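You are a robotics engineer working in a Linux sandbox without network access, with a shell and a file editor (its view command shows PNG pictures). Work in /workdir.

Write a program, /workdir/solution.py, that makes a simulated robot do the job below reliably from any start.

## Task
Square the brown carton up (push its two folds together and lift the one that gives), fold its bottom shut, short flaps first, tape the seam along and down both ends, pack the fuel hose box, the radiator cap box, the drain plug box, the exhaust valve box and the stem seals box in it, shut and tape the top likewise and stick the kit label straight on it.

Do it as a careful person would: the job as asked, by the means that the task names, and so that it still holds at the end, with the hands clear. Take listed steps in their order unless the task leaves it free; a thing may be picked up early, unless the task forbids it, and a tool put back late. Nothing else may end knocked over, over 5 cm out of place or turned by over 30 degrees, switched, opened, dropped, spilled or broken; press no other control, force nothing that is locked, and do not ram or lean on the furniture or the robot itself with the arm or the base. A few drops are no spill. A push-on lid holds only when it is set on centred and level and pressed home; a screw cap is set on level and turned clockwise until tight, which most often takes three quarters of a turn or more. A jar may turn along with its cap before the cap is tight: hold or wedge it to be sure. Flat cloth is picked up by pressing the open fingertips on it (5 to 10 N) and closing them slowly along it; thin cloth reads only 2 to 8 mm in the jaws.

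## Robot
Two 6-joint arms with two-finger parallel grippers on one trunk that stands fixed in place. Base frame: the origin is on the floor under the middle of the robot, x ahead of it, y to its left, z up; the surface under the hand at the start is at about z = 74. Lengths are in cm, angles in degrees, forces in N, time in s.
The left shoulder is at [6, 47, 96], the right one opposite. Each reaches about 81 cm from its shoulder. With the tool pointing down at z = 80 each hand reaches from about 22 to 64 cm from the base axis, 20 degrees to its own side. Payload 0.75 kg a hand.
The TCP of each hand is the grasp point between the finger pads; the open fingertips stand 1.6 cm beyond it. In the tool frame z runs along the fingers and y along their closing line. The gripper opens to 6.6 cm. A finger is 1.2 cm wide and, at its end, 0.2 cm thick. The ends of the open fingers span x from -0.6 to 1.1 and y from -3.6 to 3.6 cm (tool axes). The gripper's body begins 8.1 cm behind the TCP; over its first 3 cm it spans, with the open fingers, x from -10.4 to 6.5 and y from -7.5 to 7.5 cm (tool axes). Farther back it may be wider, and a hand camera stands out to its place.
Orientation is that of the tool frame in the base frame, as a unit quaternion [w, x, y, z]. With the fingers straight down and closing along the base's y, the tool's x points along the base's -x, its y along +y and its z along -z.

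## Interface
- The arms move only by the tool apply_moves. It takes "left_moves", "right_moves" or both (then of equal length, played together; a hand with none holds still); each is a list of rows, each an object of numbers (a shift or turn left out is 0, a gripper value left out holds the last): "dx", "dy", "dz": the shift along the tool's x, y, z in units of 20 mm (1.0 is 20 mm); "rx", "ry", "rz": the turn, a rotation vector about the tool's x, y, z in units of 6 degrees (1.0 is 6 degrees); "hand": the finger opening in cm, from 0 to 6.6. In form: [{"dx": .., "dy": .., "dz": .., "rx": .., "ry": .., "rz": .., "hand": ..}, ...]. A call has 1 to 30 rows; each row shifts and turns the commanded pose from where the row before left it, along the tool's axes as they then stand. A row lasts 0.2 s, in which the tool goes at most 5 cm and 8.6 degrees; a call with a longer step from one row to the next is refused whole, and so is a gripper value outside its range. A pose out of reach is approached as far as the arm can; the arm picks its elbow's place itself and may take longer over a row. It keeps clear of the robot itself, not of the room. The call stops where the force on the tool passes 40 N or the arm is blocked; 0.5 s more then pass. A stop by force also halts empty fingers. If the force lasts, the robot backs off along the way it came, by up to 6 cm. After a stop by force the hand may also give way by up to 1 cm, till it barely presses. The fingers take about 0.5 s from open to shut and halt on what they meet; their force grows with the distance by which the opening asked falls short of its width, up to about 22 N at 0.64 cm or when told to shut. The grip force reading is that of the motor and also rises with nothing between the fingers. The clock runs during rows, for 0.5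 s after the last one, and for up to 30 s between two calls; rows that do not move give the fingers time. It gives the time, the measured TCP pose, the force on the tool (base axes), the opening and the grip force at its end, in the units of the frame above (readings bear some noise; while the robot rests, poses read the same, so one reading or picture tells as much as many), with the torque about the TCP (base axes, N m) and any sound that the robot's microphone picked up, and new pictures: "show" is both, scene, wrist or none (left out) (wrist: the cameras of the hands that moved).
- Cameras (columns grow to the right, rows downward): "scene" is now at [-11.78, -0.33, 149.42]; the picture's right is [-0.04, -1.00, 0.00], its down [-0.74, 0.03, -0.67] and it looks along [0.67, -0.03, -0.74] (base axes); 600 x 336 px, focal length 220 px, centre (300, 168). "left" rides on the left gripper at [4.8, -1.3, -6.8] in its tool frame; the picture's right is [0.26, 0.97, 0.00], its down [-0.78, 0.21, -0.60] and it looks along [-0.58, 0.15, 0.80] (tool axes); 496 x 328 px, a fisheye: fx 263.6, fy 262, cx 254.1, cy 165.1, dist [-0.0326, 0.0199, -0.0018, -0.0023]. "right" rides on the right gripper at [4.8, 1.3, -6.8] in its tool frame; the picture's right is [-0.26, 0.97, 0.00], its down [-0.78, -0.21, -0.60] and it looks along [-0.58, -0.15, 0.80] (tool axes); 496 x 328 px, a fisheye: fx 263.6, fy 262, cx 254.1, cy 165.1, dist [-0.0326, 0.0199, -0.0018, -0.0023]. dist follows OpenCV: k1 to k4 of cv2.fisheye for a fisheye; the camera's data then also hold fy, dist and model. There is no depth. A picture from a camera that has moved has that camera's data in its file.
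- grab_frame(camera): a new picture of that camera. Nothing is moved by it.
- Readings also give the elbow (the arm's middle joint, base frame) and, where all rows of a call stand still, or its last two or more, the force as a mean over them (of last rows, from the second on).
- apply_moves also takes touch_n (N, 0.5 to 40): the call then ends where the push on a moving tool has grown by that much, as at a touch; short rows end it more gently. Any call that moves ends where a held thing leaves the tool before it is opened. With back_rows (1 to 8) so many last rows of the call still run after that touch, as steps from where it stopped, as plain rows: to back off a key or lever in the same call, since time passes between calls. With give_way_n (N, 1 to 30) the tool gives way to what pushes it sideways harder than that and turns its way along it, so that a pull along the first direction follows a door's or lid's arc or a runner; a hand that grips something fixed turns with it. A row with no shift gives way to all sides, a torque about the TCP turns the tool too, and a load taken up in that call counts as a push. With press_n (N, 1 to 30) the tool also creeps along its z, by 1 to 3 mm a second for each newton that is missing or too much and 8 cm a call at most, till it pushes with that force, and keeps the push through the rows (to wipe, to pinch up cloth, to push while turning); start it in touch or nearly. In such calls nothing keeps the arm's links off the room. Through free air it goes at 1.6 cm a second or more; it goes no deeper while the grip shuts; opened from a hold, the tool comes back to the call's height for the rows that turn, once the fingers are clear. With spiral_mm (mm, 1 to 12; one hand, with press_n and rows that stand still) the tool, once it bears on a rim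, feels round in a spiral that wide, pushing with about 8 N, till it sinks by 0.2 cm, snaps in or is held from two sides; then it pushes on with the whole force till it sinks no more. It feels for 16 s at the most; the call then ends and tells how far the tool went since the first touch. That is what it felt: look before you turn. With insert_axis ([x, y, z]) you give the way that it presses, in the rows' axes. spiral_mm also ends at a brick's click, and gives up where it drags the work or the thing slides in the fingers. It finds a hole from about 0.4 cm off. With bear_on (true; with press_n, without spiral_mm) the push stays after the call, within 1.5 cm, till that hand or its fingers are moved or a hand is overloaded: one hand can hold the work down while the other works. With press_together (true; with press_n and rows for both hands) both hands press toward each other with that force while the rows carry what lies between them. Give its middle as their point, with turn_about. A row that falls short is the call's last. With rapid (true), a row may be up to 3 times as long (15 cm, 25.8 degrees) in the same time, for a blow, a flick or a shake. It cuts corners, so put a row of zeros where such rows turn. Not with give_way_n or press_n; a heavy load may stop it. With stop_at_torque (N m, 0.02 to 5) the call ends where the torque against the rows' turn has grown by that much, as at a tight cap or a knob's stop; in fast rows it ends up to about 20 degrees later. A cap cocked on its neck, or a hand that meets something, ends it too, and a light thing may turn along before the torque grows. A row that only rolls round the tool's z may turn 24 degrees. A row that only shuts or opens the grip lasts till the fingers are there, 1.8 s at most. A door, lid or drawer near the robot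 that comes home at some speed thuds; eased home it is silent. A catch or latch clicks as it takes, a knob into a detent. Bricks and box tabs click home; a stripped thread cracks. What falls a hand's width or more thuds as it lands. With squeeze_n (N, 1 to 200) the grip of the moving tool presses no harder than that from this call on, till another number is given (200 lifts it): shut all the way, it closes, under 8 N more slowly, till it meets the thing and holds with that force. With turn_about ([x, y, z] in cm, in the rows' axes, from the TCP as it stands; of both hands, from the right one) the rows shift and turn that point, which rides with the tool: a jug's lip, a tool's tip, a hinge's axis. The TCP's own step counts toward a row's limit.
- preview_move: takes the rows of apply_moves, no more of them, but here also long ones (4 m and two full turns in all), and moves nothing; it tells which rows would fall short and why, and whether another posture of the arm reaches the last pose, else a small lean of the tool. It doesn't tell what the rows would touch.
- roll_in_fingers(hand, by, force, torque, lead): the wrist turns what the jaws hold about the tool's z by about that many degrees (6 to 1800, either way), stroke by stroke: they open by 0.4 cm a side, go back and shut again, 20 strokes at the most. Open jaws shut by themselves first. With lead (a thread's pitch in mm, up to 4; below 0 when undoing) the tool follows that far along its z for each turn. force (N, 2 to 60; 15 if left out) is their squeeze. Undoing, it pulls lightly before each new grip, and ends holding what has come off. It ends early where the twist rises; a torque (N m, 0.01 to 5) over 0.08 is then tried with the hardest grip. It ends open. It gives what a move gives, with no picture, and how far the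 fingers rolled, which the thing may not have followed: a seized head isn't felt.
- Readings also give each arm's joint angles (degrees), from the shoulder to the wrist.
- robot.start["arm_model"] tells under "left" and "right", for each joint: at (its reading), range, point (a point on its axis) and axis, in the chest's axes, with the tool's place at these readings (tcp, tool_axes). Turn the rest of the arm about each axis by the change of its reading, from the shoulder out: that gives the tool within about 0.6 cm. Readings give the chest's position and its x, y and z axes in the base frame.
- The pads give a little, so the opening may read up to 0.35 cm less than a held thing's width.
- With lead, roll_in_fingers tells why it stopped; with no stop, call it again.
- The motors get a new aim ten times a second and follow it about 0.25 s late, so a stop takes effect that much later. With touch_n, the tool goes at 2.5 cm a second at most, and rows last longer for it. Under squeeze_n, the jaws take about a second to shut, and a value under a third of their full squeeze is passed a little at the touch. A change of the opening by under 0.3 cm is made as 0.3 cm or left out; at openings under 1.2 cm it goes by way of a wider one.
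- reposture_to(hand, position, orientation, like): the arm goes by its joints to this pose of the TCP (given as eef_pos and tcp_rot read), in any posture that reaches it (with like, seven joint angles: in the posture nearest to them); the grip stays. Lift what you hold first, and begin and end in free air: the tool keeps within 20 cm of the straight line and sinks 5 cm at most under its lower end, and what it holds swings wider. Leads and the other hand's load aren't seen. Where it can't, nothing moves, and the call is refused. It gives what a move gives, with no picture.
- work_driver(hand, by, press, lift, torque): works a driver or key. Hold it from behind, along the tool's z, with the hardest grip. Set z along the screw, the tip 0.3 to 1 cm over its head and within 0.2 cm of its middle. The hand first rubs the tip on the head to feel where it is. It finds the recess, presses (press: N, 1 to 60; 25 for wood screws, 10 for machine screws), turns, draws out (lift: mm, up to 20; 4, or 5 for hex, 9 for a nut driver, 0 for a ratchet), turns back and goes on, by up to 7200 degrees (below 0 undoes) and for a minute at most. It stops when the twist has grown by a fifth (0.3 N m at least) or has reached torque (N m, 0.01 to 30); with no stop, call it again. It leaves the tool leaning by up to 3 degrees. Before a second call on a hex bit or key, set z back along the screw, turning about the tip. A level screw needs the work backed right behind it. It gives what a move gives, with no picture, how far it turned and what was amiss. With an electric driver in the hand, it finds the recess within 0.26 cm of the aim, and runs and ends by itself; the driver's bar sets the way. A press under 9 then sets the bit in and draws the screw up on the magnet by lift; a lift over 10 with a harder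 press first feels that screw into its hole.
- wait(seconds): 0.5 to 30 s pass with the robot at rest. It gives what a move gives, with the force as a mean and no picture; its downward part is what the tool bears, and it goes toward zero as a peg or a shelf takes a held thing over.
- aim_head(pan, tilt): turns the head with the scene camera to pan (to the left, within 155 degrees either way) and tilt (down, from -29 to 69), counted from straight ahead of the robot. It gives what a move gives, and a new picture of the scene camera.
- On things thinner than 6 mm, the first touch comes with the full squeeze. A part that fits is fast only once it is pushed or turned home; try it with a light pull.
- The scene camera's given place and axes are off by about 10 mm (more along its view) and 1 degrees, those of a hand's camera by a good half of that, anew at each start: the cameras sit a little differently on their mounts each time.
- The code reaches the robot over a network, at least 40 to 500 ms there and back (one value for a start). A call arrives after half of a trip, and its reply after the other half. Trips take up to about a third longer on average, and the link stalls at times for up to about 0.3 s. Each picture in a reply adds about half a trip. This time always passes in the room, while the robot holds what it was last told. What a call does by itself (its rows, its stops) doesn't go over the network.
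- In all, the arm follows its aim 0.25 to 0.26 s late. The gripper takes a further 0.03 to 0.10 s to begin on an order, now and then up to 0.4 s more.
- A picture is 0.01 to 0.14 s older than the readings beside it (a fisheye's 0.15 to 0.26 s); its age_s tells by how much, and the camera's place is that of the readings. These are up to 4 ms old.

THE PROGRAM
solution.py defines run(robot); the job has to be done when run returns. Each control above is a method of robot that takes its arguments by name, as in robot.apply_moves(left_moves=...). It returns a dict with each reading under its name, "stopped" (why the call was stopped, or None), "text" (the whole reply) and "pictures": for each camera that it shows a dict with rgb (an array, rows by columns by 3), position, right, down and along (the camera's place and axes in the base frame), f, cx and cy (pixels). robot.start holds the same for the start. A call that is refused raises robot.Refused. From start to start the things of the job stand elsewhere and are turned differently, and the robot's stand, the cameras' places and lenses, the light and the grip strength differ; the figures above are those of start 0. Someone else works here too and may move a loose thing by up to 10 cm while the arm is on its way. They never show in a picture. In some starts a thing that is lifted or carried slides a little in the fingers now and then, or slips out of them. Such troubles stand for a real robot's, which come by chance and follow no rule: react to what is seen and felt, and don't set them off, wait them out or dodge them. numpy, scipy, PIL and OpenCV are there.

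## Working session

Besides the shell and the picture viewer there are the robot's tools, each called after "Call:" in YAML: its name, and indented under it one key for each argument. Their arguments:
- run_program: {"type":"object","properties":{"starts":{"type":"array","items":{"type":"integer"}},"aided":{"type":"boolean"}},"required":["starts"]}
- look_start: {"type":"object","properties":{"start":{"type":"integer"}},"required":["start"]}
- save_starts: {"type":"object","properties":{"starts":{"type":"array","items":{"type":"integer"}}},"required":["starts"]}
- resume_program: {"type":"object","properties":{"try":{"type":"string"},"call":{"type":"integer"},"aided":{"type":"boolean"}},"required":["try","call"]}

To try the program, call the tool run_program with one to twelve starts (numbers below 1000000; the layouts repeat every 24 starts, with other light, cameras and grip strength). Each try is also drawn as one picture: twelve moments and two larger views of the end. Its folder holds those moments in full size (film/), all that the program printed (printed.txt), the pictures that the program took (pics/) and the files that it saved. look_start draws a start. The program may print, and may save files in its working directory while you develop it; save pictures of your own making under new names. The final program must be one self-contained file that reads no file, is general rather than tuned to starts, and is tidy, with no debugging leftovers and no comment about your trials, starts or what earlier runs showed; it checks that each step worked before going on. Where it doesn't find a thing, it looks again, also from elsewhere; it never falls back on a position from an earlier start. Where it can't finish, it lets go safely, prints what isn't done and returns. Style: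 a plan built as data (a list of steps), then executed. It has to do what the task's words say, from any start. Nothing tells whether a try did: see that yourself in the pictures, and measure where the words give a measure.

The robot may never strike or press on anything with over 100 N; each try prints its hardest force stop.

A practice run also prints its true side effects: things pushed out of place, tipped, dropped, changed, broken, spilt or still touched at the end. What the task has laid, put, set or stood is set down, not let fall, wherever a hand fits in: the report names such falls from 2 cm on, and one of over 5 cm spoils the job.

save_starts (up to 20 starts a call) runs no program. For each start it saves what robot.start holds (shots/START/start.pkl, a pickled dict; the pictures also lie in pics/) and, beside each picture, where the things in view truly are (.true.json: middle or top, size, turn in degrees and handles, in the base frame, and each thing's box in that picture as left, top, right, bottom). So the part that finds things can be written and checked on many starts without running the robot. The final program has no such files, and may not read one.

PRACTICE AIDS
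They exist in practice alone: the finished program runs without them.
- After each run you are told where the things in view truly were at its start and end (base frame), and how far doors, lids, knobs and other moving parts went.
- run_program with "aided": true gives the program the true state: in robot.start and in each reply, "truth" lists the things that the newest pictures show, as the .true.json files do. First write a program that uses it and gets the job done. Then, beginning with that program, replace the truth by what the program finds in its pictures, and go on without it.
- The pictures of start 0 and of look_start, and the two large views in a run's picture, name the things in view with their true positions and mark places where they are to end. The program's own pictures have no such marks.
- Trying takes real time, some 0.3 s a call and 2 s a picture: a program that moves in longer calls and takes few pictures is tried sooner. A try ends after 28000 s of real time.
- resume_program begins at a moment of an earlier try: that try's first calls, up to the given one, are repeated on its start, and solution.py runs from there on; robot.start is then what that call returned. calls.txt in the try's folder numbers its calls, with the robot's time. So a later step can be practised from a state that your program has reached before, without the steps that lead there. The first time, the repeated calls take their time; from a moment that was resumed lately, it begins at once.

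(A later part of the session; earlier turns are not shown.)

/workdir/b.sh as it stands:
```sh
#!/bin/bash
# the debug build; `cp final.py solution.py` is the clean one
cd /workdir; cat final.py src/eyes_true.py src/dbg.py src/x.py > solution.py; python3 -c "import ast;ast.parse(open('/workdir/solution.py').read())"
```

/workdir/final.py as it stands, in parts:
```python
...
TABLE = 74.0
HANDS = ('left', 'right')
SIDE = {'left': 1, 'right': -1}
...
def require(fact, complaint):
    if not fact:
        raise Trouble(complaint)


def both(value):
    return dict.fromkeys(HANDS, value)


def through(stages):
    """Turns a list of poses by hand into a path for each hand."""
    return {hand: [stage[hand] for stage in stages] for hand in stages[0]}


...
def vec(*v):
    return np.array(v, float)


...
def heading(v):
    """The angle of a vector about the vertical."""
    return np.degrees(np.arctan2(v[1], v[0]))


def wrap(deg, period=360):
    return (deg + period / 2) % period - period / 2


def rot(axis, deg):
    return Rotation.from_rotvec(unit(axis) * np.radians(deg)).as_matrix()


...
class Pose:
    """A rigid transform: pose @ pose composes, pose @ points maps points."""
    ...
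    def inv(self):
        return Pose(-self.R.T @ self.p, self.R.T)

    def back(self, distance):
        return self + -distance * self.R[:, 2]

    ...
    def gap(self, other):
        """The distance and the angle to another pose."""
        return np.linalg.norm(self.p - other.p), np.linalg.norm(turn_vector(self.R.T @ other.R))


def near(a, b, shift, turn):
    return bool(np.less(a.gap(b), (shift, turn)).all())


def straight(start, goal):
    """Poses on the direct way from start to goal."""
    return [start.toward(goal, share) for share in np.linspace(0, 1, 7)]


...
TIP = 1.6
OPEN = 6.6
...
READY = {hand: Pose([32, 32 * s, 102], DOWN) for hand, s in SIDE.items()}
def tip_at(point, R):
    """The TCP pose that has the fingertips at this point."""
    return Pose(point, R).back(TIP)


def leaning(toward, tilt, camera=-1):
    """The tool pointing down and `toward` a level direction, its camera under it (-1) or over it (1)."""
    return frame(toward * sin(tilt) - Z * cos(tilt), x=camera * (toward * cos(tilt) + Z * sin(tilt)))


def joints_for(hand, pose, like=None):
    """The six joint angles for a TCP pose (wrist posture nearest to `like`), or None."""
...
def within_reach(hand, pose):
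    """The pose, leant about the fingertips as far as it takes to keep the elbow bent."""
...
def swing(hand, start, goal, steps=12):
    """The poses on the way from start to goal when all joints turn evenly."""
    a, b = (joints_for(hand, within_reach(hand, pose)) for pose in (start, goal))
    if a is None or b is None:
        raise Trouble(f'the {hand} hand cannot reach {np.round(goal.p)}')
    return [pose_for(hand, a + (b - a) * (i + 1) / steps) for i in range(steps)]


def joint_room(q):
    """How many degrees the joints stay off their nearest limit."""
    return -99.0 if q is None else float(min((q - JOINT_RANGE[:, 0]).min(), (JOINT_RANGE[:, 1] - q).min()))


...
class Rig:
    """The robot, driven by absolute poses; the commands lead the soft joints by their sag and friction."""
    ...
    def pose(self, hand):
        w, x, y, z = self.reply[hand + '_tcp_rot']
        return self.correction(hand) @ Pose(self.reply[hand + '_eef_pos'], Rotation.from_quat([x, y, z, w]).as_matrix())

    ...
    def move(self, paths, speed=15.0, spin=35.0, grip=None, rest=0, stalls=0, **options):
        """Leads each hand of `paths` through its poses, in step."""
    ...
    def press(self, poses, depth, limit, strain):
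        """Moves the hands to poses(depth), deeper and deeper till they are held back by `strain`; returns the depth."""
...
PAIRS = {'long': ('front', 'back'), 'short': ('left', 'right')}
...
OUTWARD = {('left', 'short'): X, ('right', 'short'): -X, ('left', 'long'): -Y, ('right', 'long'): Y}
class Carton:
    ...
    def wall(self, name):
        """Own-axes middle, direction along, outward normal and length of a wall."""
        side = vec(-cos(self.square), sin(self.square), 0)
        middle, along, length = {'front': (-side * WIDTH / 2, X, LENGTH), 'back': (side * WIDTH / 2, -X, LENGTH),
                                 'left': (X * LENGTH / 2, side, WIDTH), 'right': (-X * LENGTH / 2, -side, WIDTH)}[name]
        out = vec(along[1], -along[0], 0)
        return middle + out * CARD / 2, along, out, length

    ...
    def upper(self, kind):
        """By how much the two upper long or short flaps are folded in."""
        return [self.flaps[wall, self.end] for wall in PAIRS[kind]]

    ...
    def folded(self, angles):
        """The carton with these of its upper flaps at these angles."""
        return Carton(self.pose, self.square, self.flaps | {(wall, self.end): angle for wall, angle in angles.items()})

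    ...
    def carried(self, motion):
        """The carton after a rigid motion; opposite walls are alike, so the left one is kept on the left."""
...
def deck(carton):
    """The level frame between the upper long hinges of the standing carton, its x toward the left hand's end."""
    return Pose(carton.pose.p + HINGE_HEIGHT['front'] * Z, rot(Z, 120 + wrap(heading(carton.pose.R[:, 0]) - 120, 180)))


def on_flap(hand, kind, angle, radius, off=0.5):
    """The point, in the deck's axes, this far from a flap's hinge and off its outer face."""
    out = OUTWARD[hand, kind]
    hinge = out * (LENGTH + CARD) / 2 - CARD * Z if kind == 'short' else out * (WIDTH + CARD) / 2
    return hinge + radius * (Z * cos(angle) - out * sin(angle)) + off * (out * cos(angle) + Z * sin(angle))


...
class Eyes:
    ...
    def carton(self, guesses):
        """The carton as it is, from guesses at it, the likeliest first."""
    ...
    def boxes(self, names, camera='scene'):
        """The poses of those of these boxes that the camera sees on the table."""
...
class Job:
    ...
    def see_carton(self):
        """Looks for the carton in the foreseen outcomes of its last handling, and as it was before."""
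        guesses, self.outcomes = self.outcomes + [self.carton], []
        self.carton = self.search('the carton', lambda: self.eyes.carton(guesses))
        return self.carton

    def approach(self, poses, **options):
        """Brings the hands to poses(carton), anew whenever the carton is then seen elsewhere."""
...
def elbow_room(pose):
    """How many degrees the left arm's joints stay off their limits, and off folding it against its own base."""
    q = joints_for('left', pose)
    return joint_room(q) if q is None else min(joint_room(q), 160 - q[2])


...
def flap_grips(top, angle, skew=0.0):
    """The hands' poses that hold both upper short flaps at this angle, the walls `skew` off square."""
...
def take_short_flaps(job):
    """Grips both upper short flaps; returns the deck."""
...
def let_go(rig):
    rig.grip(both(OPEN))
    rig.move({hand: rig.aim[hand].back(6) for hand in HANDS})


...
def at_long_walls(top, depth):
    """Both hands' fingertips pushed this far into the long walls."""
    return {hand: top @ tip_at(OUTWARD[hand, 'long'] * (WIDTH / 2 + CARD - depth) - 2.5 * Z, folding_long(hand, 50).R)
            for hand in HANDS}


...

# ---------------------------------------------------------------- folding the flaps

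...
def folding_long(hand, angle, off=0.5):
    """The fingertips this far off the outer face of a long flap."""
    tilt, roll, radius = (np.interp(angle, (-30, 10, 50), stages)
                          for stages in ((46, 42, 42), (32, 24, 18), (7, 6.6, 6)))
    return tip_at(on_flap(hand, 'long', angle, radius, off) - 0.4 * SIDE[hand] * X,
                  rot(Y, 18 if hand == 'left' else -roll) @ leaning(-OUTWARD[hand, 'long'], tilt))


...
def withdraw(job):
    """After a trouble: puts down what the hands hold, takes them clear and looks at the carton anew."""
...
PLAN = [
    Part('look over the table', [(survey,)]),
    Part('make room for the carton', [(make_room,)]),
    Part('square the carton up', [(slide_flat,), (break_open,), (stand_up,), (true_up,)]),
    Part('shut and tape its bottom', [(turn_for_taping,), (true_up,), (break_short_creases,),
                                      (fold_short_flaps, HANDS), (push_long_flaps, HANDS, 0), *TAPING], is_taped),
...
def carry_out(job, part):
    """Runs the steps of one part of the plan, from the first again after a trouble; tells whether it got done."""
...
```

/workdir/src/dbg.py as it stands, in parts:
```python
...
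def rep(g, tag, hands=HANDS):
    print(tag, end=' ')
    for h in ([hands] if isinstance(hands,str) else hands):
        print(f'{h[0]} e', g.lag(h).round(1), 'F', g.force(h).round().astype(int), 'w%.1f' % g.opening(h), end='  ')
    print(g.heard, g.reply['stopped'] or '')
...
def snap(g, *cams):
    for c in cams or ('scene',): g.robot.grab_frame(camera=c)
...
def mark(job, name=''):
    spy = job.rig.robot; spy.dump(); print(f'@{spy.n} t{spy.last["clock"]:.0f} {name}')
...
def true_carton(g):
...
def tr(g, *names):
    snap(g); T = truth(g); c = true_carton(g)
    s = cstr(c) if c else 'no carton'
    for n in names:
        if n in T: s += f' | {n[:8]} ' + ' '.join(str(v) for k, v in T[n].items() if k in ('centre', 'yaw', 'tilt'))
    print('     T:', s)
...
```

Call:
resume_program:
  try: "162_start6024"
  call: 444
  aided: true

```text
start 6024: the program ran to its end; ended at 1094 s after 52 calls; force stops 0; side effects: none; picture: runs/166_start6024/film.png
truly, at the start (base frame, cm): brown carton middle [28.2, 3.3, 74.2], turned -86.0 degrees; fuel hose box middle [32.9, 42.8, 76.0], turned -5.0 degrees; brown carton inside top [23.7, 3.1, 82.8], turned -86.0 degrees; radiator cap box middle [38.2, 30.0, 76.0], turned -171.0 degrees; drain plug box middle [27.4, 25.6, 75.3], turned -77.0 degrees; exhaust valve box middle [51.4, -2.0, 75.4], turned -96.0 degrees; stem seals box middle [52.0, 32.1, 75.1], turned -68.0 degrees; kit label middle [43.5, -40.1, 81.5], turned -114.0 degrees; brown carton back wall middle [29.2, -13.6, 75.2], turned to 178.0 degrees (shut 90.0, open 0.0); brown carton left wall middle [28.0, 6.8, 74.9], turned to 2.0 degrees (shut 90.0, open 0.0); brown carton back bottom flap middle [19.9, -14.2, 75.2],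 turned to 0.0 degrees (shut 90.0, open 0.0); brown carton back top flap middle [38.6, -13.1, 75.2], turned to 0.0 degrees (shut 90.0, open 0.0); brown carton front bottom flap middle [18.8, 2.7, 74.2], turned to 0.0 degrees (shut 90.0, open 0.0); brown carton left bottom flap middle [19.0, 6.3, 74.9], turned to 0.0 degrees (shut 90.0, open 0.0); brown carton front top flap middle [37.5, 3.9, 74.2], turned to 0.0 degrees (shut 90.0, open 0.0); brown carton left top flap middle [36.9, 7.4, 74.9], turned to 0.0 degrees (shut 90.0, open 0.0)
truly, at the end (base frame, cm): brown carton middle [40.9, -1.5, 79.2], turned -41.0 degrees; fuel hose box middle [33.8, -8.3, 76.5], turned 49.0 degrees; radiator cap box middle [29.3, -4.3, 79.3], turned -132.0 degrees; drain plug box middle [29.3, -4.4, 76.0], turned -132.0 degrees; exhaust valve box middle [37.3, -11.2, 76.1], turned 49.0 degrees; stem seals box middle [34.2, -8.7, 79.6], turned -132.0 degrees; kit label middle [43.5, -40.1, 81.5], turned -114.0 degrees; brown carton back top flap middle [28.9, -16.3, 88.3], turned to -22.6 degrees (shut 90.0, open 0.0); red tape gun middle [27.6, -44.3, 76.9], turned 95.0 degrees; brown carton right top flap middle [41.3, -13.5, 84.1], turned to 87.9 degrees (shut 90.0, open 0.0); brown carton back wall middle [30.0, -15.0, 79.2], turned to 92.0 degrees (shut 90.0, open 0.0); label feeder middle [45.9, -41.2, 77.7], turned -114.0 degrees; brown carton left top flap middle [29.0, -2.5, 86.5], turned to 53.8 degrees (shut 90.0, open 0.0); brown carton right bottom flap middle [41.3, -13.5, 74.5], turned to 89.8 degrees (shut 90.0, open 0.0); brown carton front top flap middle [41.9, -0.4, 88.3], turned to -20.9 degrees (shut 90.0, open 0.0); brown carton left wall middle [26.2,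 -0.3, 79.2], turned to 88.0 degrees (shut 90.0, open 0.0)
truly, parts that move: brown carton back wall turns from 90 (shut) to 0 (open) degrees: 178 at the start, 92 to 178 on the way, 92 at the end; brown carton left wall turns from 90 (shut) to 0 (open) degrees: 2 at the start, 2 to 88 on the way, 88 at the end; brown carton back bottom flap turns from 90 (shut) to 0 (open) degrees: 0 at the start, 0 to 0 on the way, 0 at the end; brown carton back top flap turns from 90 (shut) to 0 (open) degrees: 0 at the start, -30.1 to 0 on the way, -22.6 at the end; brown carton front bottom flap turns from 90 (shut) to 0 (open) degrees: 0 at the start, 0 to 0 on the way, 0 at the end; brown carton left bottom flap turns from 90 (shut) to 0 (open) degrees: 0 at the start, 0 to 0 on the way, 0 at the end; brown carton front top flap turns from 90 (shut) to 0 (open) degrees: 0 at the start, -27.7 to 0 on the way, -20.9 at the end; brown carton left top flap turns from 90 (shut) to 0 (open) degrees: 0 at the start, 0 to 54 on the way, 53.8 at the end
```

```bash
cd /workdir && cut -c1-200 runs/166_start6024/printed.txt
```

```text
resumed 0.14299999999998592 (444, 30) ../162_start6024/state3.pkl
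bench [35.5 -8.  74. ]
     T: p [34.4 -7.9 79.2] yaw 139 tilt 0 sq 88 B[r90] T[f-28 r88 b-30 l54] 
     T: p [35.2 -5.9 79.2] yaw 132 tilt 0 sq 88 B[r90] T[f-28 r88 b-30 l54] 
     T: p [35.2 -5.9 79.2] yaw 132 tilt 0 sq 88 B[r90] T[f-28 r88 b-30 l54] 
 press 1.4 l e [ 1.5  1.2 -0.1] F [16  1 -3] w6.6  r e [-0.9 -0.6 -0.7] F [-13 -12   2] w6.6   
 end l e [ 1.5  1.6 -0. ] F [ 2 11  2] w6.6  r e [-0.6 -0.5 -0.7] F [-12 -13   2] w6.6   
  before letting go [41.8 -0.5]
     T: p [41.6 -0.7 79.2] yaw 140 tilt 0 sq 88 B[r90] T[f-22 r88 b-24 l54] 
out (8, 6, 0) miss [-1.9  1.3] 0
@459 t1013 
     T: p [41.6 -0.7 79.2] yaw 140 tilt 0 sq 88 B[r90] T[f-22 r88 b-24 l54] 
     T: p [41.6 -0.7 79.2] yaw 140 tilt 0 sq 88 B[r90] T[f-22 r88 b-24 l54] 
 press 1.4 l e [ 1.5  1.7 -0.1] F [15  6 -3] w6.6  r e [-0.7 -0.5 -0.8] F [-13 -14   3] w6.6   
 end l e [ 1.9  1.7 -0.4] F [12  5 -2] w6.6  r e [-0.3 -0.5 -0.8] F [-2 -3 -4] w6.6   
  before letting go [35.7 -7.8]
     T: p [35.5 -8.2 79.2] yaw 140 tilt 0 sq 88 B[r90] T[f-21 r88 b-23 l54] 
back miss [-0.  -0.2] 0
@472 t1042 
     T: p [35.5 -8.2 79.2] yaw 140 tilt 0 sq 88 B[r90] T[f-21 r88 b-23 l54] 
     T: p [35.5 -8.2 79.2] yaw 140 tilt 0 sq 88 B[r90] T[f-21 r88 b-23 l54] 
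 press 1.4 l e [ 1.5  1.4 -0.4] F [11  6 -1] w6.6  r e [-0.7 -0.7 -0.8] F [-11 -13   3] w6.6   
 end l e [ 2.1  1.7 -0.1] F [-2 14  1] w6.6  r e [-0.3 -0.5 -0.4] F [-9 -8  2] w6.6   
  before letting go [35.8 -7.8]
     T: p [35.5 -8.3 79.2] yaw 139 tilt 0 sq 88 B[r90] T[f-21 r88 b-23 l54] 
TROUBLE the carton did not follow the hands
     T: p [35.5 -8.3 79.2] yaw 139 tilt 0 sq 88 B[r90] T[f-21 r88 b-23 l54] 
out (6, -5, 0) miss [-6.   4.7] -1
@494 t1089 
     T: p [35.5 -8.3 79.2] yaw 139 tilt 0 sq 88 B[r90] T[f-21 r88 b-23 l54] 
back miss [-0.  -0.3] -1
@496 t1089 
DONE
END call 496                                                                                                                                                                                            
```

```bash
cd /workdir && grep -n -A8 "^def on_flap\|^def deck" final.py; grep -n "at_long_walls" final.py
```

```text
541:def deck(carton):
542-    """The level frame between the upper long hinges of the standing carton, its x toward the left hand's end."""
543-    return Pose(carton.pose.p + HINGE_HEIGHT['front'] * Z, rot(Z, 120 + wrap(heading(carton.pose.R[:, 0]) - 120, 180)))
544-
545-
546:def on_flap(hand, kind, angle, radius, off=0.5):
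547-    """The point, in the deck's axes, this far from a flap's hinge and off its outer face."""
548-    out = OUTWARD[hand, kind]
549-    hinge = out * (LENGTH + CARD) / 2 - CARD * Z if kind == 'short' else out * (WIDTH + CARD) / 2
550-    return hinge + radius * (Z * cos(angle) - out * sin(angle)) + off * (out * cos(angle) + Z * sin(angle))
551-
552-
553-# ---------------------------------------------------------------- fitting shapes to pictures
554-
1438:def at_long_walls(top, depth):
1452:        beside = at_long_walls(deck(job.carton), -8)
1454:        here = deck(job.approach(lambda carton: at_long_walls(deck(carton), -3)))
1455:        hands = partial(at_long_walls, depth=rig.press(partial(at_long_walls, here), 0.5, 3, 1.4))
1462:        rig.move(through([at_long_walls(there + 13 * Z, -8), READY]))
```

```bash
cd /workdir && cat > t.py <<'E'
from final import *
def chk(kind, R):
    out=[]
    for hand in HANDS:
        ok=0;n=0;lean=0
        for by in (-8,0,8):
          for dx in (-7,0,7):
            for dy in (-7,0,7):
              for yaw in (130,145,160):
                top=Pose([35.5+dx,by+dy,84.3],rot(Z,yaw))
                good=True
                for up,d in ((13,-8),(0,-3),(0,1)):
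                    p=(top+up*Z) @ tip_at(on_flap(hand,kind,0,-2.5,-d),R(hand))
                    q=within_reach(hand,p)
                    j=joints_for(hand,q)
                    good&=joint_room(j)>3 and q.gap(p)[1]<15 and j[2]<160
                n+=1;ok+=good
        out.append(round(ok/n,2))
    return out
print('long now',chk('long',lambda h:folding_long(h,50).R))
for t in (30,42,50):
  for cam in (-1,1):
    for roll in (-15,0,15):
      print(t,cam,roll,'long',chk('long',lambda h:rot(Y,roll*SIDE[h])@leaning(-OUTWARD[h,'long'],t,cam)),'short',chk('short',lambda h:rot(X,roll)@leaning(-OUTWARD[h,'short'],t,cam)))
E
python3 t.py
```

```text
long now [np.float64(0.96), np.float64(0.89)]
30 -1 -15 long [np.float64(0.72), np.float64(1.0)] short [np.float64(0.99), np.float64(0.68)]
30 -1 0 long [np.float64(0.89), np.float64(1.0)] short [np.float64(0.99), np.float64(0.48)]
30 -1 15 long [np.float64(0.96), np.float64(0.99)] short [np.float64(0.96), np.float64(0.3)]
30 1 -15 long [np.float64(0.72), np.float64(0.86)] short [np.float64(0.98), np.float64(0.68)]
30 1 0 long [np.float64(0.89), np.float64(0.86)] short [np.float64(0.96), np.float64(0.48)]
30 1 15 long [np.float64(0.96), np.float64(0.84)] short [np.float64(0.89), np.float64(0.3)]
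42 -1 -15 long [np.float64(0.74), np.float64(0.86)] short [np.float64(0.98), np.float64(0.6)]
42 -1 0 long [np.float64(0.85), np.float64(0.93)] short [np.float64(0.94), np.float64(0.47)]
42 -1 15 long [np.float64(0.95), np.float64(0.84)] short [np.float64(0.72), np.float64(0.3)]
42 1 -15 long [np.float64(0.74), np.float64(0.86)] short [np.float64(0.98), np.float64(0.6)]
42 1 0 long [np.float64(0.85), np.float64(0.9)] short [np.float64(0.95), np.float64(0.47)]
42 1 15 long [np.float64(0.95), np.float64(0.85)] short [np.float64(0.81), np.float64(0.3)]
50 -1 -15 long [np.float64(0.75), np.float64(0.73)] short [np.float64(0.96), np.float64(0.56)]
50 -1 0 long [np.float64(0.84), np.float64(0.75)] short [np.float64(0.83), np.float64(0.46)]Traceback (most recent call last):
  File "/workdir/t.py", line 24, in <module>
    print(t,cam,roll,'long',chk('long',lambda h:rot(Y,roll*SIDE[h])@leaning(-OUTWARD[h,'long'],t,cam)),'short',chk('short',lambda h:rot(X,roll)@leaning(-OUTWARD[h,'short'],t,cam)))
                                                                                                               ~~~^^^^^^^^^^^^^^^^^^^^^^^^^^^^^^^^^^^^^^^^^^^^^^^^^^^^^^^^^^^^^^^^^
  File "/workdir/t.py", line 14, in chk
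    q=within_reach(hand,p)
  File "/workdir/final.py", line 211, in within_reach
    if np.linalg.norm(leant.back(WRIST_TO_TCP).p - SHOULDER[hand]) < 59.5 and joints_for(hand, leant)[1] < 66:
                                                                              ~~~~~~~~~~~~~~~~~~~~~~~^^^
TypeError: 'NoneType' object is not subscriptable
```

```bash
cd /workdir && python3 - <<'E'
s=open('final.py').read()
a=s.index("def at_long_walls(top, depth):"); b=s.index("# ---------------------------------------------------------------- folding the flaps")
new='''def at_walls(kind, top, depth):
    """Both hands' fingertips pushed this far into the long or the short walls."""
    hands = {}
    for hand in HANDS:
        R = folding_long(hand, 50).R if kind == 'long' else rot(X, -15) @ leaning(-OUTWARD[hand, kind], 30)
        hands[hand] = top @ tip_at(on_flap(hand, kind, 0, -2.5, -depth), R)
    return hands


def slide_between_hands(job, kind, there):
    """Turns the carton as it is to stand `there`, and slides it that way at right angles to this kind of wall."""
    rig, walls = job.rig, partial(at_walls, kind)
    beside = walls(deck(job.carton) + 13 * Z, -8 if kind == 'long' else -3)
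    rig.move({hand: swing(hand, rig.aim[hand], beside[hand]) for hand in HANDS}, grip=both(OPEN))
    here = deck(job.approach(lambda carton: walls(deck(carton), -3)))
    depth = rig.press(partial(walls, here), 0, 2.5, 0.8)
    way = there.R @ OUTWARD['left', kind]
    goal = Pose(here.p + way * (way @ (there.p - here.p)), there.R)
    job.outcomes = [job.carton.carried(goal @ here.inv())]
    rig.move(through([walls(top, depth) for top in straight(here, goal)]), speed=8, spin=25)
    rig.move(through([walls(goal + 4 * Z, -5), walls(goal + 14 * Z, -7)]))
    rig.move({hand: swing(hand, rig.aim[hand], READY[hand]) for hand in HANDS})


def turn_for_taping(job):
    """Brings the carton to the bench: by its short flaps, or between the hands once these are folded."""
    rig = job.rig
    there = job.bench + (deck(job.see_carton()).p[2] - TABLE) * Z
    if max(job.carton.upper('short') + job.carton.upper('long')) > 30:
        for kind in PAIRS:
            if not near(there, deck(job.carton), 3, 9):
                slide_between_hands(job, kind, there)
                job.see_carton()
    elif not near(there, deck(job.carton), 1.5, 4):
        here = take_short_flaps(job)
        job.outcomes = [job.carton.carried(there @ here.inv())]
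        rig.move(through([flap_grips(top, -12) for top in straight(here, there)]), speed=8, spin=25)
        let_go(rig)
        job.see_carton()
    require(near(there, deck(job.carton), 4, 12), 'the carton did not follow the hands')


'''
s=s[:a]+new+s[b:]
open('final.py','w').write(s)
E
cat > src/x.py <<'E'
UNTIL = '10 fold_long_top'
def slide(job, tag):
    try: turn_for_taping(job); ok = True
    except Trouble as e: print('TROUBLE', str(e)[:90]); withdraw(job); ok = False
    snap(job.rig); c = true_carton(job.rig); print(tag, 'miss', (c.pose.p - job.bench.p)[:2], round(wrap(heading(c.pose.R[:, 0]) - heading(job.bench.R[:, 0])))); mark(job)
    return ok
_x_pr = Rig.press
def _x_press(s, *a):
    d = _x_pr(s, *a); rep(s, f' press {d:.1f}'); return d
Rig.press = _x_press
def extra(job):
    home = job.bench; print('bench', home.p)
    for d in ((6, -5, 0), (-6, 7, 15), (8, 0, -20)):
        job.bench = Pose(home.p + vec(*d[:2], 0), rot(Z, d[2]) @ home.R); slide(job, f'out {d}')
        job.bench = home
        for _ in range(2):
            if slide(job, 'back'): break
E
./b.sh
```

```text
(no output)
```

Call:
resume_program:
  try: "162_start6024"
  call: 444
  aided: true

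```text
start 6024: the program ran to its end; ended at 1382 s after 162 calls; force stops 0; side effects: none; picture: runs/167_start6024/film.png
truly, at the start (base frame, cm): brown carton middle [28.2, 3.3, 74.2], turned -86.0 degrees; fuel hose box middle [32.9, 42.8, 76.0], turned -5.0 degrees; brown carton inside top [23.7, 3.1, 82.8], turned -86.0 degrees; radiator cap box middle [38.2, 30.0, 76.0], turned -171.0 degrees; drain plug box middle [27.4, 25.6, 75.3], turned -77.0 degrees; exhaust valve box middle [51.4, -2.0, 75.4], turned -96.0 degrees; stem seals box middle [52.0, 32.1, 75.1], turned -68.0 degrees; kit label middle [43.5, -40.1, 81.5], turned -114.0 degrees; brown carton back wall middle [29.2, -13.6, 75.2], turned to 178.0 degrees (shut 90.0, open 0.0); brown carton left wall middle [28.0, 6.8, 74.9], turned to 2.0 degrees (shut 90.0, open 0.0); brown carton back bottom flap middle [19.9, -14.2, 75.2], turned to 0.0 degrees (shut 90.0, open 0.0); brown carton back top flap middle [38.6, -13.1, 75.2], turned to 0.0 degrees (shut 90.0, open 0.0); brown carton front bottom flap middle [18.8, 2.7, 74.2], turned to 0.0 degrees (shut 90.0, open 0.0); brown carton left bottom flap middle [19.0, 6.3, 74.9], turned to 0.0 degrees (shut 90.0, open 0.0); brown carton front top flap middle [37.5, 3.9, 74.2], turned to 0.0 degrees (shut 90.0, open 0.0); brown carton left top flap middle [36.9, 7.4, 74.9], turned to 0.0 degrees (shut 90.0, open 0.0)
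truly, at the end (base frame, cm): brown carton middle [40.6, -1.5, 79.3], turned -43.0 degrees; fuel hose box middle [33.3, -8.2, 76.5], turned 47.0 degrees; brown carton inside top [34.7, -7.9, 74.8], turned -43.0 degrees; radiator cap box middle [28.8, -3.9, 79.3], turned -134.0 degrees; drain plug box middle [28.8, -3.9, 76.0], turned -133.0 degrees; exhaust valve box middle [36.6, -11.1, 76.1], turned 48.0 degrees; stem seals box middle [33.7, -8.6, 79.6], turned -134.0 degrees; kit label middle [43.5, -40.1, 81.5], turned -114.0 degrees; brown carton back top flap middle [28.1, -15.9, 88.3], turned to -22.4 degrees (shut 90.0, open 0.0); red tape gun middle [27.6, -44.3, 76.9], turned 95.0 degrees; brown carton right top flap middle [40.6, -13.5, 84.1], turned to 87.5 degrees (shut 90.0, open 0.0); brown carton back wall middle [29.2, -14.7, 79.2], turned to 92.0 degrees (shut 90.0, open 0.0); label feeder middle [45.9, -41.2, 77.7], turned -114.0 degrees; brown carton left top flap middle [28.6, -2.1, 86.5], turned to 53.7 degrees (shut 90.0, open 0.0); brown carton right bottom flap middle [40.6, -13.5, 74.6], turned to 89.7 degrees (shut 90.0, open 0.0); brown carton front top flap middle [41.6, -0.4, 88.4], turned to -20.5 degrees (shut 90.0, open 0.0)
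truly, parts that move: brown carton back wall turns from 90 (shut) to 0 (open) degrees: 178 at the start, 92 to 178 on the way, 92 at the end; brown carton left wall turns from 90 (shut) to 0 (open) degrees: 2 at the start, 2 to 88 on the way, 88 at the end; brown carton back bottom flap turns from 90 (shut) to 0 (open) degrees: 0 at the start, 0 to 90 on the way, 90 at the end; brown carton back top flap turns from 90 (shut) to 0 (open) degrees: 0 at the start, -30.1 to 0 on the way, -22.4 at the end; brown carton front bottom flap turns from 90 (shut) to 0 (open) degrees: 0 at the start, 0 to 0 on the way, 0 at the end; brown carton left bottom flap turns from 90 (shut) to 0 (open) degrees: 0 at the start, 0 to 0 on the way, 0 at the end; brown carton front top flap turns from 90 (shut) to 0 (open) degrees: 0 at the start, -27.7 to 0 on the way, -20.5 at the end; brown carton left top flap turns from 90 (shut) to 0 (open) degrees: 0 at the start, 0 to 54 on the way, 53.7 at the end
```

```bash
cd /workdir && cut -c1-160 runs/167_start6024/printed.txt
```

```text
resumed 0.14299999999998592 (444, 30) ../162_start6024/state3.pkl
bench [35.5 -8.  74. ]
     T: p [34.4 -7.9 79.2] yaw 139 tilt 0 sq 88 B[r90] T[f-28 r88 b-30 l54] 
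     T: p [35.1 -6.  79.2] yaw 132 tilt 0 sq 88 B[r90] T[f-28 r88 b-30 l54] 
     T: p [35.1 -6.  79.2] yaw 132 tilt 0 sq 88 B[r90] T[f-28 r88 b-30 l54] 
 press 0.6 l e [ 1.   0.7 -0.1] F [13 -1 -3] w6.6  r e [-0.5 -0.4 -0.5] F [-10  -9   2] w6.6   
     T: p [34.  -7.1 79.2] yaw 140 tilt 0 sq 88 B[r90] T[f-24 r88 b-25 l54] 
   !! short at call 458 ["hed as far as the arm can: row 5 (row 5: the arm would meet the robot's body; short by 1.0 cm and 0.0 degrees)"]
     T: p [34.  -7.1 79.2] yaw 140 tilt 0 sq 88 B[r90] T[f-24 r88 b-25 l54] EYE [ 0.9 -0.   0.   0.5 -0.5 -2.5 -1.5  0.7  1.4] 
 press 0.5 l e [-0.7  0.2 -0.1] F [-6 13  4] w6.6  r e [ 0.9 -0.8 -0.1] F [12 -3 -2] w6.6   
     T: p [ 40.6 -13.3  79.2] yaw 137 tilt 0 sq 88 B[r90] T[f-24 r88 b-25 l54] 
out (6, -5, 0) miss [-0.9 -0.3] -3
@468 t1038 
     T: p [ 40.6 -13.3  79.2] yaw 137 tilt 0 sq 88 B[r90] T[f-24 r88 b-25 l54] 
     T: p [ 40.6 -13.3  79.2] yaw 137 tilt 0 sq 88 B[r90] T[f-24 r88 b-25 l54] 
 press 0.5 l e [1.1 0.7 0.2] F [1 6 1] w6.6  r e [-0.6 -0.3 -0.5] F [-9 -8  2] w6.6   
     T: p [ 41.  -13.   79.2] yaw 140 tilt 0 sq 88 B[r90] T[f-24 r88 b-25 l54] 
     T: p [ 41.  -13.   79.2] yaw 140 tilt 0 sq 88 B[r90] T[f-24 r88 b-25 l54] 
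 press 0.5 l e [-0.8  0.1 -0.6] F [-10  15   0] w6.6  r e [ 0.7 -1.  -0.1] F [16 -3 -2] w6.6   
     T: p [35.1 -8.1 79.2] yaw 137 tilt 0 sq 88 B[r90] T[f-24 r88 b-25 l54] 
back miss [-0.4 -0.1] -3
@488 t1090 
     T: p [35.1 -8.1 79.2] yaw 137 tilt 0 sq 88 B[r90] T[f-24 r88 b-25 l54] 
     T: p [35.1 -8.1 79.2] yaw 137 tilt 0 sq 88 B[r90] T[f-24 r88 b-25 l54] 
 press 0.6 l e [ 0.8  0.8 -0.5] F [ 9  1 -1] w6.6  r e [-0.5 -0.6 -0.7] F [ -7 -10   1] w6.6   
     T: p [39.5 -5.8 79.2] yaw 155 tilt 0 sq 88 B[r90 b90] T[f-24 r88 b-25 l54] 
     T: p [39.5 -5.8 79.2] yaw 155 tilt 0 sq 88 B[r90 b90] T[f-24 r88 b-25 l54] EYE [ 0.9 -0.1  0.   0.5 -0.4 -2.3 -1.6  0.7  0. ] 
 press 0.5 l e [-1.  -0.3 -0.2] F [-8 10  0] w6.6  r e [ 0.7 -0.9 -0.3] F [13  1 -1] w6.6   
   !! short at call 504 ["d as far as the arm can: row 11 (row 11: the arm would meet the robot's body; short by 0.5 cm and 0.0 degrees)"]
TROUBLE a pose is out of reach
     T: p [32.9 -2.8 79.2] yaw 152 tilt 0 sq 88 B[r90] T[f-24 r88 b-25 l54] 
out (-6, 7, 15) miss [ 3.4 -1.8] -3
@517 t1160 
     T: p [32.9 -2.8 79.2] yaw 152 tilt 0 sq 88 B[r90] T[f-24 r88 b-25 l54] 
     T: p [32.9 -2.8 79.2] yaw 152 tilt 0 sq 88 B[r90] T[f-24 r88 b-25 l54] 
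 press 0.6 l e [ 0.9  0.8 -0.1] F [ 0 12  2] w6.6  r e [-0.5 -0.5 -0.5] F [ -8 -14   2] w6.6   
     T: p [32.1 -5.4 79.2] yaw 139 tilt 0 sq 88 B[r90] T[f-24 r88 b-24 l54] EYE [ 1.   0.2  0.   1.   1.  -0.7 -2.5 -5.4  0.2] 
   !! short at call 529 ["hed as far as the arm can: row 5 (row 5: the arm would meet the robot's body; short by 2.1 cm and 0.0 degrees)"]
TROUBLE a pose is out of reach
     T: p [32.1 -5.4 79.2] yaw 139 tilt 0 sq 88 B[r90] T[f-24 r88 b-24 l54] 
back miss [-3.4  2.6] -1
@542 t1222 
     T: p [32.1 -5.4 79.2] yaw 139 tilt 0 sq 88 B[r90] T[f-24 r88 b-24 l54] 
     T: p [32.1 -5.4 79.2] yaw 139 tilt 0 sq 88 B[r90] T[f-24 r88 b-24 l54] 
 press 0.6 l e [ 0.9  0.7 -0.4] F [ 8  3 -1] w6.6  r e [-0.5 -0.5 -0.4] F [ -9 -10   2] w6.6   
     T: p [32.  -5.5 79.2] yaw 140 tilt 0 sq 88 B[r90] T[f-24 r88 b-24 l54] 
   !! short at call 554 ["hed as far as the arm can: row 5 (row 5: the arm would meet the robot's body; short by 2.3 cm and 0.0 degrees)"]
TROUBLE a pose is out of reach
     T: p [32.  -5.5 79.2] yaw 140 tilt 0 sq 88 B[r90] T[f-24 r88 b-24 l54] 
back miss [-3.5  2.5] 0
@567 t1284 
     T: p [32.  -5.5 79.2] yaw 140 tilt 0 sq 88 B[r90] T[f-24 r88 b-24 l54] 
     T: p [32.  -5.5 79.2] yaw 140 tilt 0 sq 88 B[r90] T[f-24 r88 b-24 l54] 
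 press 0.6 l e [ 0.9  0.8 -0.3] F [11  1 -2] w6.6  r e [-0.5 -0.5 -0.5] F [ -9 -11   2] w6.6   
TROUBLE the right hand cannot reach [ 29. -10.  83.]
     T: p [33.4 -4.4 79.3] yaw 144 tilt 0 sq 88 B[r90] T[f-20 r88 b-22 l54] 
out (8, 0, -20) miss [-10.1   3.6] 24
@584 t1325 
     T: p [33.4 -4.4 79.3] yaw 144 tilt 0 sq 88 B[r90] T[f-20 r88 b-22 l54] 
     T: p [33.4 -4.4 79.3] yaw 144 tilt 0 sq 88 B[r90] T[f-20 r88 b-22 l54] 
 press 0.6 l e [ 0.9  0.8 -0.1] F [4 7 2] w6.6  r e [-0.5 -0.5 -0.5] F [ -8 -13   2] w6.6   
     T: p [32.4 -5.8 79.3] yaw 140 tilt 0 sq 88 B[r90] T[f-20 r88 b-22 l54] 
   !! short at call 596 ["hed as far as the arm can: row 5 (row 5: the arm would meet the robot's body; short by 2.1 cm and 0.0 degrees)"]
     T: p [32.4 -5.8 79.3] yaw 140 tilt 0 sq 88 B[r90] T[f-20 r88 b-22 l54] EYE [ 0.9  0.   0.   0.6 -0.4 -1.8 -1.8 -0.   0.8] 
 press 0.5 l e [-0.4  0.   0.5] F [-8 21 13] w6.4  r e [ 1.1 -1.   0. ] F [15 -5 -2] w6.6   
     T: p [34.9 -8.1 79.3] yaw 137 tilt 0 sq 88 B[r90] T[f-20 r88 b-22 l54] 
back miss [-0.6 -0.1] -3
@606 t1379 
DONE
END call 606                                                                                                                                                    
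```

```bash
cd /workdir && python3 - <<'E'
s=open('final.py').read()
old=s[s.index("    hands = {}\n    for hand in HANDS:\n        R = folding_long"):s.index("        hands[hand] = top @ tip_at(on_flap(hand, kind, 0, -2.5")]
new="""    hands = {}
    for hand, s in SIDE.items():
        R = folding_long(hand, 50).R if kind == 'long' else rot(X, 14 * s) @ leaning(-s * X, 22)
"""
s=s.replace(old,new)
old="""    rig, walls = job.rig, partial(at_walls, kind)
    beside = walls(deck(job.carton) + 13 * Z, -8 if kind == 'long' else -3)
"""
new="""    rig, walls, clear = job.rig, partial(at_walls, kind), -8 if kind == 'long' else -3
    beside = walls(deck(job.carton) + 13 * Z, clear)
"""
assert old in s; s=s.replace(old,new)
old="walls(goal + 4 * Z, -5), walls(goal + 14 * Z, -7)"
assert old in s; s=s.replace(old,"walls(goal + 3 * Z, clear / 2), walls(goal + 13 * Z, clear)")
open('final.py','w').write(s)
E
sed -i 's/((6, -5, 0), (-6, 7, 15), (8, 0, -20))/((-5, 6, 15), (8, -3, -8))/' src/x.py; ./b.sh
```

```text
(no output)
```

Call:
resume_program:
  try: "162_start6024"
  call: 444
  aided: true

```text
start 6024: the program ran to its end; ended at 1191 s after 82 calls; force stops 0; side effects: none; picture: runs/168_start6024/film.png
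truly, at the start (base frame, cm): brown carton middle [28.2, 3.3, 74.2], turned -86.0 degrees; fuel hose box middle [32.9, 42.8, 76.0], turned -5.0 degrees; brown carton inside top [23.7, 3.1, 82.8], turned -86.0 degrees; radiator cap box middle [38.2, 30.0, 76.0], turned -171.0 degrees; drain plug box middle [27.4, 25.6, 75.3], turned -77.0 degrees; exhaust valve box middle [51.4, -2.0, 75.4], turned -96.0 degrees; stem seals box middle [52.0, 32.1, 75.1], turned -68.0 degrees; kit label middle [43.5, -40.1, 81.5], turned -114.0 degrees; brown carton back wall middle [29.2, -13.6, 75.2], turned to 178.0 degrees (shut 90.0, open 0.0); brown carton left wall middle [28.0, 6.8, 74.9], turned to 2.0 degrees (shut 90.0, open 0.0); brown carton back bottom flap middle [19.9, -14.2, 75.2], turned to 0.0 degrees (shut 90.0, open 0.0); brown carton back top flap middle [38.6, -13.1, 75.2], turned to 0.0 degrees (shut 90.0, open 0.0); brown carton front bottom flap middle [18.8, 2.7, 74.2], turned to 0.0 degrees (shut 90.0, open 0.0); brown carton left bottom flap middle [19.0, 6.3, 74.9], turned to 0.0 degrees (shut 90.0, open 0.0); brown carton front top flap middle [37.5, 3.9, 74.2], turned to 0.0 degrees (shut 90.0, open 0.0); brown carton left top flap middle [36.9, 7.4, 74.9], turned to 0.0 degrees (shut 90.0, open 0.0)
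truly, at the end (base frame, cm): brown carton middle [40.5, -1.6, 79.3], turned -43.0 degrees; fuel hose box middle [33.2, -8.5, 76.4], turned 47.0 degrees; brown carton inside top [34.6, -8.0, 74.8], turned -43.0 degrees; radiator cap box middle [28.7, -4.1, 79.3], turned -134.0 degrees; drain plug box middle [28.8, -4.1, 76.0], turned -134.0 degrees; exhaust valve box middle [36.5, -11.2, 76.1], turned 49.0 degrees; stem seals box middle [33.5, -8.8, 79.5], turned -134.0 degrees; kit label middle [43.5, -40.1, 81.5], turned -114.0 degrees; brown carton back top flap middle [28.0, -16.1, 88.2], turned to -24.0 degrees (shut 90.0, open 0.0); red tape gun middle [27.6, -44.3, 76.9], turned 95.0 degrees; brown carton right top flap middle [40.5, -13.6, 84.1], turned to 87.4 degrees (shut 90.0, open 0.0); brown carton back wall middle [29.2, -14.8, 79.2], turned to 92.0 degrees (shut 90.0, open 0.0); label feeder middle [45.9, -41.2, 77.7], turned -114.0 degrees; brown carton left top flap middle [28.5, -2.2, 86.5], turned to 53.7 degrees (shut 90.0, open 0.0); brown carton right bottom flap middle [40.5, -13.6, 74.5], turned to 89.7 degrees (shut 90.0, open 0.0); brown carton front top flap middle [41.6, -0.4, 88.3], turned to -22.9 degrees (shut 90.0, open 0.0)
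truly, parts that move: brown carton back wall turns from 90 (shut) to 0 (open) degrees: 178 at the start, 92 to 178 on the way, 92 at the end; brown carton left wall turns from 90 (shut) to 0 (open) degrees: 2 at the start, 2 to 88 on the way, 88 at the end; brown carton back bottom flap turns from 90 (shut) to 0 (open) degrees: 0 at the start, 0 to 90.1 on the way, 90 at the end; brown carton back top flap turns from 90 (shut) to 0 (open) degrees: 0 at the start, -30.1 to 0 on the way, -24 at the end; brown carton front bottom flap turns from 90 (shut) to 0 (open) degrees: 0 at the start, 0 to 0 on the way, 0 at the end; brown carton left bottom flap turns from 90 (shut) to 0 (open) degrees: 0 at the start, 0 to 0 on the way, 0 at the end; brown carton front top flap turns from 90 (shut) to 0 (open) degrees: 0 at the start, -27.7 to 0 on the way, -22.9 at the end; brown carton left top flap turns from 90 (shut) to 0 (open) degrees: 0 at the start, 0 to 54 on the way, 53.7 at the end
```

```bash
cd /workdir && cut -c1-160 runs/168_start6024/printed.txt | uniq
```

```text
resumed 0.14299999999998592 (444, 30) ../162_start6024/state3.pkl
bench [35.5 -8.  74. ]
     T: p [34.4 -7.9 79.2] yaw 139 tilt 0 sq 88 B[r90] T[f-28 r88 b-30 l54] 
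     T: p [34.5 -7.8 79.2] yaw 139 tilt 0 sq 88 B[r90] T[f-28 r88 b-30 l54] EYE [ 0.9  0.1  0.   0.1 -0.2 -0.9 -1.7  2.2  0.7] 
 press 0.6 l e [ 1.   0.7 -0.3] F [10  3 -2] w6.6  r e [-0.5 -0.4 -0.5] F [-10 -11   2] w6.6   
     T: p [38.3 -5.7 79.2] yaw 155 tilt 0 sq 88 B[r90 b90] T[f-24 r88 b-25 l54] 
     T: p [38.3 -5.7 79.2] yaw 155 tilt 0 sq 88 B[r90 b90] T[f-24 r88 b-25 l54] EYE [ 0.9 -0.   0.   0.5 -0.2 -2.  -1.5  0.8  0.5] 
 press 0.5 l e [-0.9 -0.1 -0.3] F [-9  9  1] w6.6  r e [ 0.8 -0.7 -0.2] F [16  3 -1] w6.6   
  slide_between_hands:1457 l e [ 0.8 -0.2  0.2] F [ 8 -9 -2] w6.6  r e [ 2.6 -2.   0.1] F [22 -1 -2] w6.6   
     T: p [31.8 -1.8 79.2] yaw 157 tilt 0 sq 88 B[r90 b90] T[f-24 r88 b-25 l54] 
out (-5, 6, 15) miss [1.3 0.2] 2
@464 t1032 
     T: p [31.8 -1.8 79.2] yaw 157 tilt 0 sq 88 B[r90 b90] T[f-24 r88 b-25 l54] 
 press 0.6 l e [ 0.9  0.8 -0.2] F [ 1 13  2] w6.6  r e [-0.3 -0.7 -0.7] F [ -8 -14   2] w6.6   
     T: p [32.  -5.3 79.2] yaw 140 tilt 0 sq 88 B[r90] T[f-24 r88 b-25 l54] 
   !! short at call 476 ["hed as far as the arm can: row 5 (row 5: the arm would meet the robot's body; short by 0.4 cm and 0.0 degrees)"]
     T: p [32.  -5.3 79.2] yaw 140 tilt 0 sq 88 B[r90] T[f-24 r88 b-25 l54] EYE [ 0.9  0.   0.   0.4 -0.2 -2.  -1.5 -0.1  0.6] 
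 press 0.5 l e [-0.7  0.2 -0.5] F [-9 11  0] w6.6  r e [ 0.8 -0.8 -0.2] F [11 -2 -3] w6.6   
     T: p [34.8 -8.1 79.2] yaw 137 tilt 0 sq 88 B[r90] T[f-24 r88 b-25 l54] 
back miss [-0.7 -0.1] -3
@486 t1086 
     T: p [34.8 -8.1 79.2] yaw 137 tilt 0 sq 88 B[r90] T[f-24 r88 b-25 l54] 
 press 0.6 l e [ 1.   0.7 -0.2] F [11 -1 -3] w6.6  r e [-0.4 -0.5 -0.6] F [-10 -10   2] w6.6   
     T: p [37.7 -5.1 79.2] yaw 132 tilt 0 sq 88 B[r90] T[f-23 r87 b-25 l54] 
 press 0.5 l e [-0.6  0.3 -0.5] F [-9 12  1] w6.6  r e [ 0.9 -0.9 -0.2] F [11 -2 -3] w6.6   
     T: p [ 42.9 -11.3  79.2] yaw 130 tilt 0 sq 88 B[r90] T[f-23 r87 b-25 l54] 
out (8, -3, -8) miss [-0.6 -0.3] -2
@506 t1137 
     T: p [ 42.9 -11.3  79.2] yaw 130 tilt 0 sq 88 B[r90] T[f-23 r87 b-25 l54] 
 press 0.3 l e [1.1 0.8 0.1] F [14 -3 -2] w6.6  r e [-0.5 -0.2 -0.3] F [-11  -8   2] w6.6   
     T: p [ 41.  -13.1  79.2] yaw 140 tilt 0 sq 88 B[r90] T[f-23 r87 b-24 l54] 
 press 0.5 l e [-0.7  0.3 -0.5] F [-10  13   0] w6.6  r e [ 0.8 -0.9  0. ] F [13 -2 -3] w6.6   
     T: p [34.8 -8.2 79.2] yaw 138 tilt 0 sq 88 B[r90] T[f-23 r87 b-24 l54] 
back miss [-0.7 -0.2] -2
@526 t1188 
DONE
END call 526                                                                                                                                                    
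```

```bash
cd /workdir && cat > src/x.py <<'E'
UNTIL = '10 hold_seam'
_x_bg = box_grip; _x_on = [True]
def box_grip(job, name):
    cost, grip = _x_bg(job, name)
    if _x_on[0]:
        grip = max((tip_at(grip.back(-TIP).p, grip.R @ rot(Y, t)) for t in (30, -30)), key=lambda g: elbow_room(job.boxes[name] @ g))
    return cost, grip
_x_sa = set_apart
def set_apart(job, *a):
    _x_on[0] = False; print('set apart', a[0]); _x_sa(job, *a); tr(job.rig, a[0])
def slide(job, tag):
    try: turn_for_taping(job); ok = True
    except Trouble as e: print('TROUBLE', str(e)[:90]); withdraw(job); ok = False
    snap(job.rig); c = true_carton(job.rig); print(tag, 'miss', (c.pose.p - job.bench.p)[:2], round(wrap(heading(c.pose.R[:, 0]) - heading(job.bench.R[:, 0])))); mark(job)
    return ok
def extra(job):
    withdraw(job)
    home = job.bench; print('bench', home.p)
    for d in ((8, 1, 10),):
        job.bench = Pose(home.p + vec(*d[:2], 0), rot(Z, d[2]) @ home.R); slide(job, f'out {d}')
        job.bench = home
    print(carry_out(job, PLAN[10]))
E
./b.sh
```

```text
(no output)
```

Call:
resume_program:
  try: "162_start6024"
  call: 352
  aided: true

```text
start 6024: the program ran to its end; ended at 1443 s after 298 calls; force stops 1, the hardest at 58 N; side effects: none; picture: runs/169_start6024/film.png
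truly, at the start (base frame, cm): brown carton middle [28.2, 3.3, 74.2], turned -86.0 degrees; fuel hose box middle [32.9, 42.8, 76.0], turned -5.0 degrees; brown carton inside top [23.7, 3.1, 82.8], turned -86.0 degrees; radiator cap box middle [38.2, 30.0, 76.0], turned -171.0 degrees; drain plug box middle [27.4, 25.6, 75.3], turned -77.0 degrees; exhaust valve box middle [51.4, -2.0, 75.4], turned -96.0 degrees; stem seals box middle [52.0, 32.1, 75.1], turned -68.0 degrees; kit label middle [43.5, -40.1, 81.5], turned -114.0 degrees; brown carton back wall middle [29.2, -13.6, 75.2], turned to 178.0 degrees (shut 90.0, open 0.0); brown carton left wall middle [28.0, 6.8, 74.9], turned to 2.0 degrees (shut 90.0, open 0.0); brown carton back bottom flap middle [19.9, -14.2, 75.2], turned to 0.0 degrees (shut 90.0, open 0.0); brown carton back top flap middle [38.6, -13.1, 75.2], turned to 0.0 degrees (shut 90.0, open 0.0); brown carton front bottom flap middle [18.8, 2.7, 74.2], turned to 0.0 degrees (shut 90.0, open 0.0); brown carton left bottom flap middle [19.0, 6.3, 74.9], turned to 0.0 degrees (shut 90.0, open 0.0); brown carton front top flap middle [37.5, 3.9, 74.2], turned to 0.0 degrees (shut 90.0, open 0.0); brown carton left top flap middle [36.9, 7.4, 74.9], turned to 0.0 degrees (shut 90.0, open 0.0)
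truly, at the end (base frame, cm): brown carton middle [40.3, -2.9, 79.2], turned -41.0 degrees; fuel hose box middle [33.1, -9.6, 76.5], turned 48.0 degrees; brown carton inside top [34.6, -9.4, 74.8], turned -41.0 degrees; radiator cap box middle [28.6, -5.3, 79.3], turned -132.0 degrees; drain plug box middle [28.6, -5.5, 76.0], turned -133.0 degrees; exhaust valve box middle [36.4, -12.3, 76.0], turned -131.0 degrees; stem seals box middle [33.5, -10.0, 79.6], turned -132.0 degrees; kit label middle [43.5, -40.1, 81.5], turned -114.0 degrees; brown carton back top flap middle [32.1, -13.1, 84.3], turned to 90.0 degrees (shut 90.0, open 0.0); brown carton right top flap middle [40.6, -14.9, 83.9], turned to 90.0 degrees (shut 90.0, open 0.0); red tape gun middle [27.7, -43.9, 76.9], turned 96.0 degrees; brown carton back wall middle [29.3, -16.3, 79.2], turned to 91.9 degrees (shut 90.0, open 0.0); brown carton right wall middle [44.0, -17.6, 79.2], turned to 88.1 degrees (shut 90.0, open 0.0); label feeder middle [45.9, -41.2, 77.7], turned -114.0 degrees; brown carton front top flap middle [37.5, -6.1, 84.3], turned to 90.3 degrees (shut 90.0, open 0.0); brown carton left top flap middle [29.0, -4.3, 83.9], turned to 90.0 degrees (shut 90.0, open 0.0)
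truly, parts that move: brown carton back wall turns from 90 (shut) to 0 (open) degrees: 178 at the start, 67.4 to 178 on the way, 91.9 at the end; brown carton left wall turns from 90 (shut) to 0 (open) degrees: 2 at the start, 2 to 112.6 on the way, 88.1 at the end; brown carton back bottom flap turns from 90 (shut) to 0 (open) degrees: 0 at the start, -5.3 to 90.3 on the way, 90 at the end; brown carton back top flap turns from 90 (shut) to 0 (open) degrees: 0 at the start, -63.6 to 90.3 on the way, 90 at the end; brown carton front bottom flap turns from 90 (shut) to 0 (open) degrees: 0 at the start, -3.5 to 90.3 on the way, 90 at the end; brown carton left bottom flap turns from 90 (shut) to 0 (open) degrees: 0 at the start, -10.3 to 162.1 on the way, 89.7 at the end; brown carton front top flap turns from 90 (shut) to 0 (open) degrees: 0 at the start, -58.6 to 90.3 on the way, 90.3 at the end; brown carton left top flap turns from 90 (shut) to 0 (open) degrees: 0 at the start, -65.8 to 95.4 on the way, 90 at the end
```

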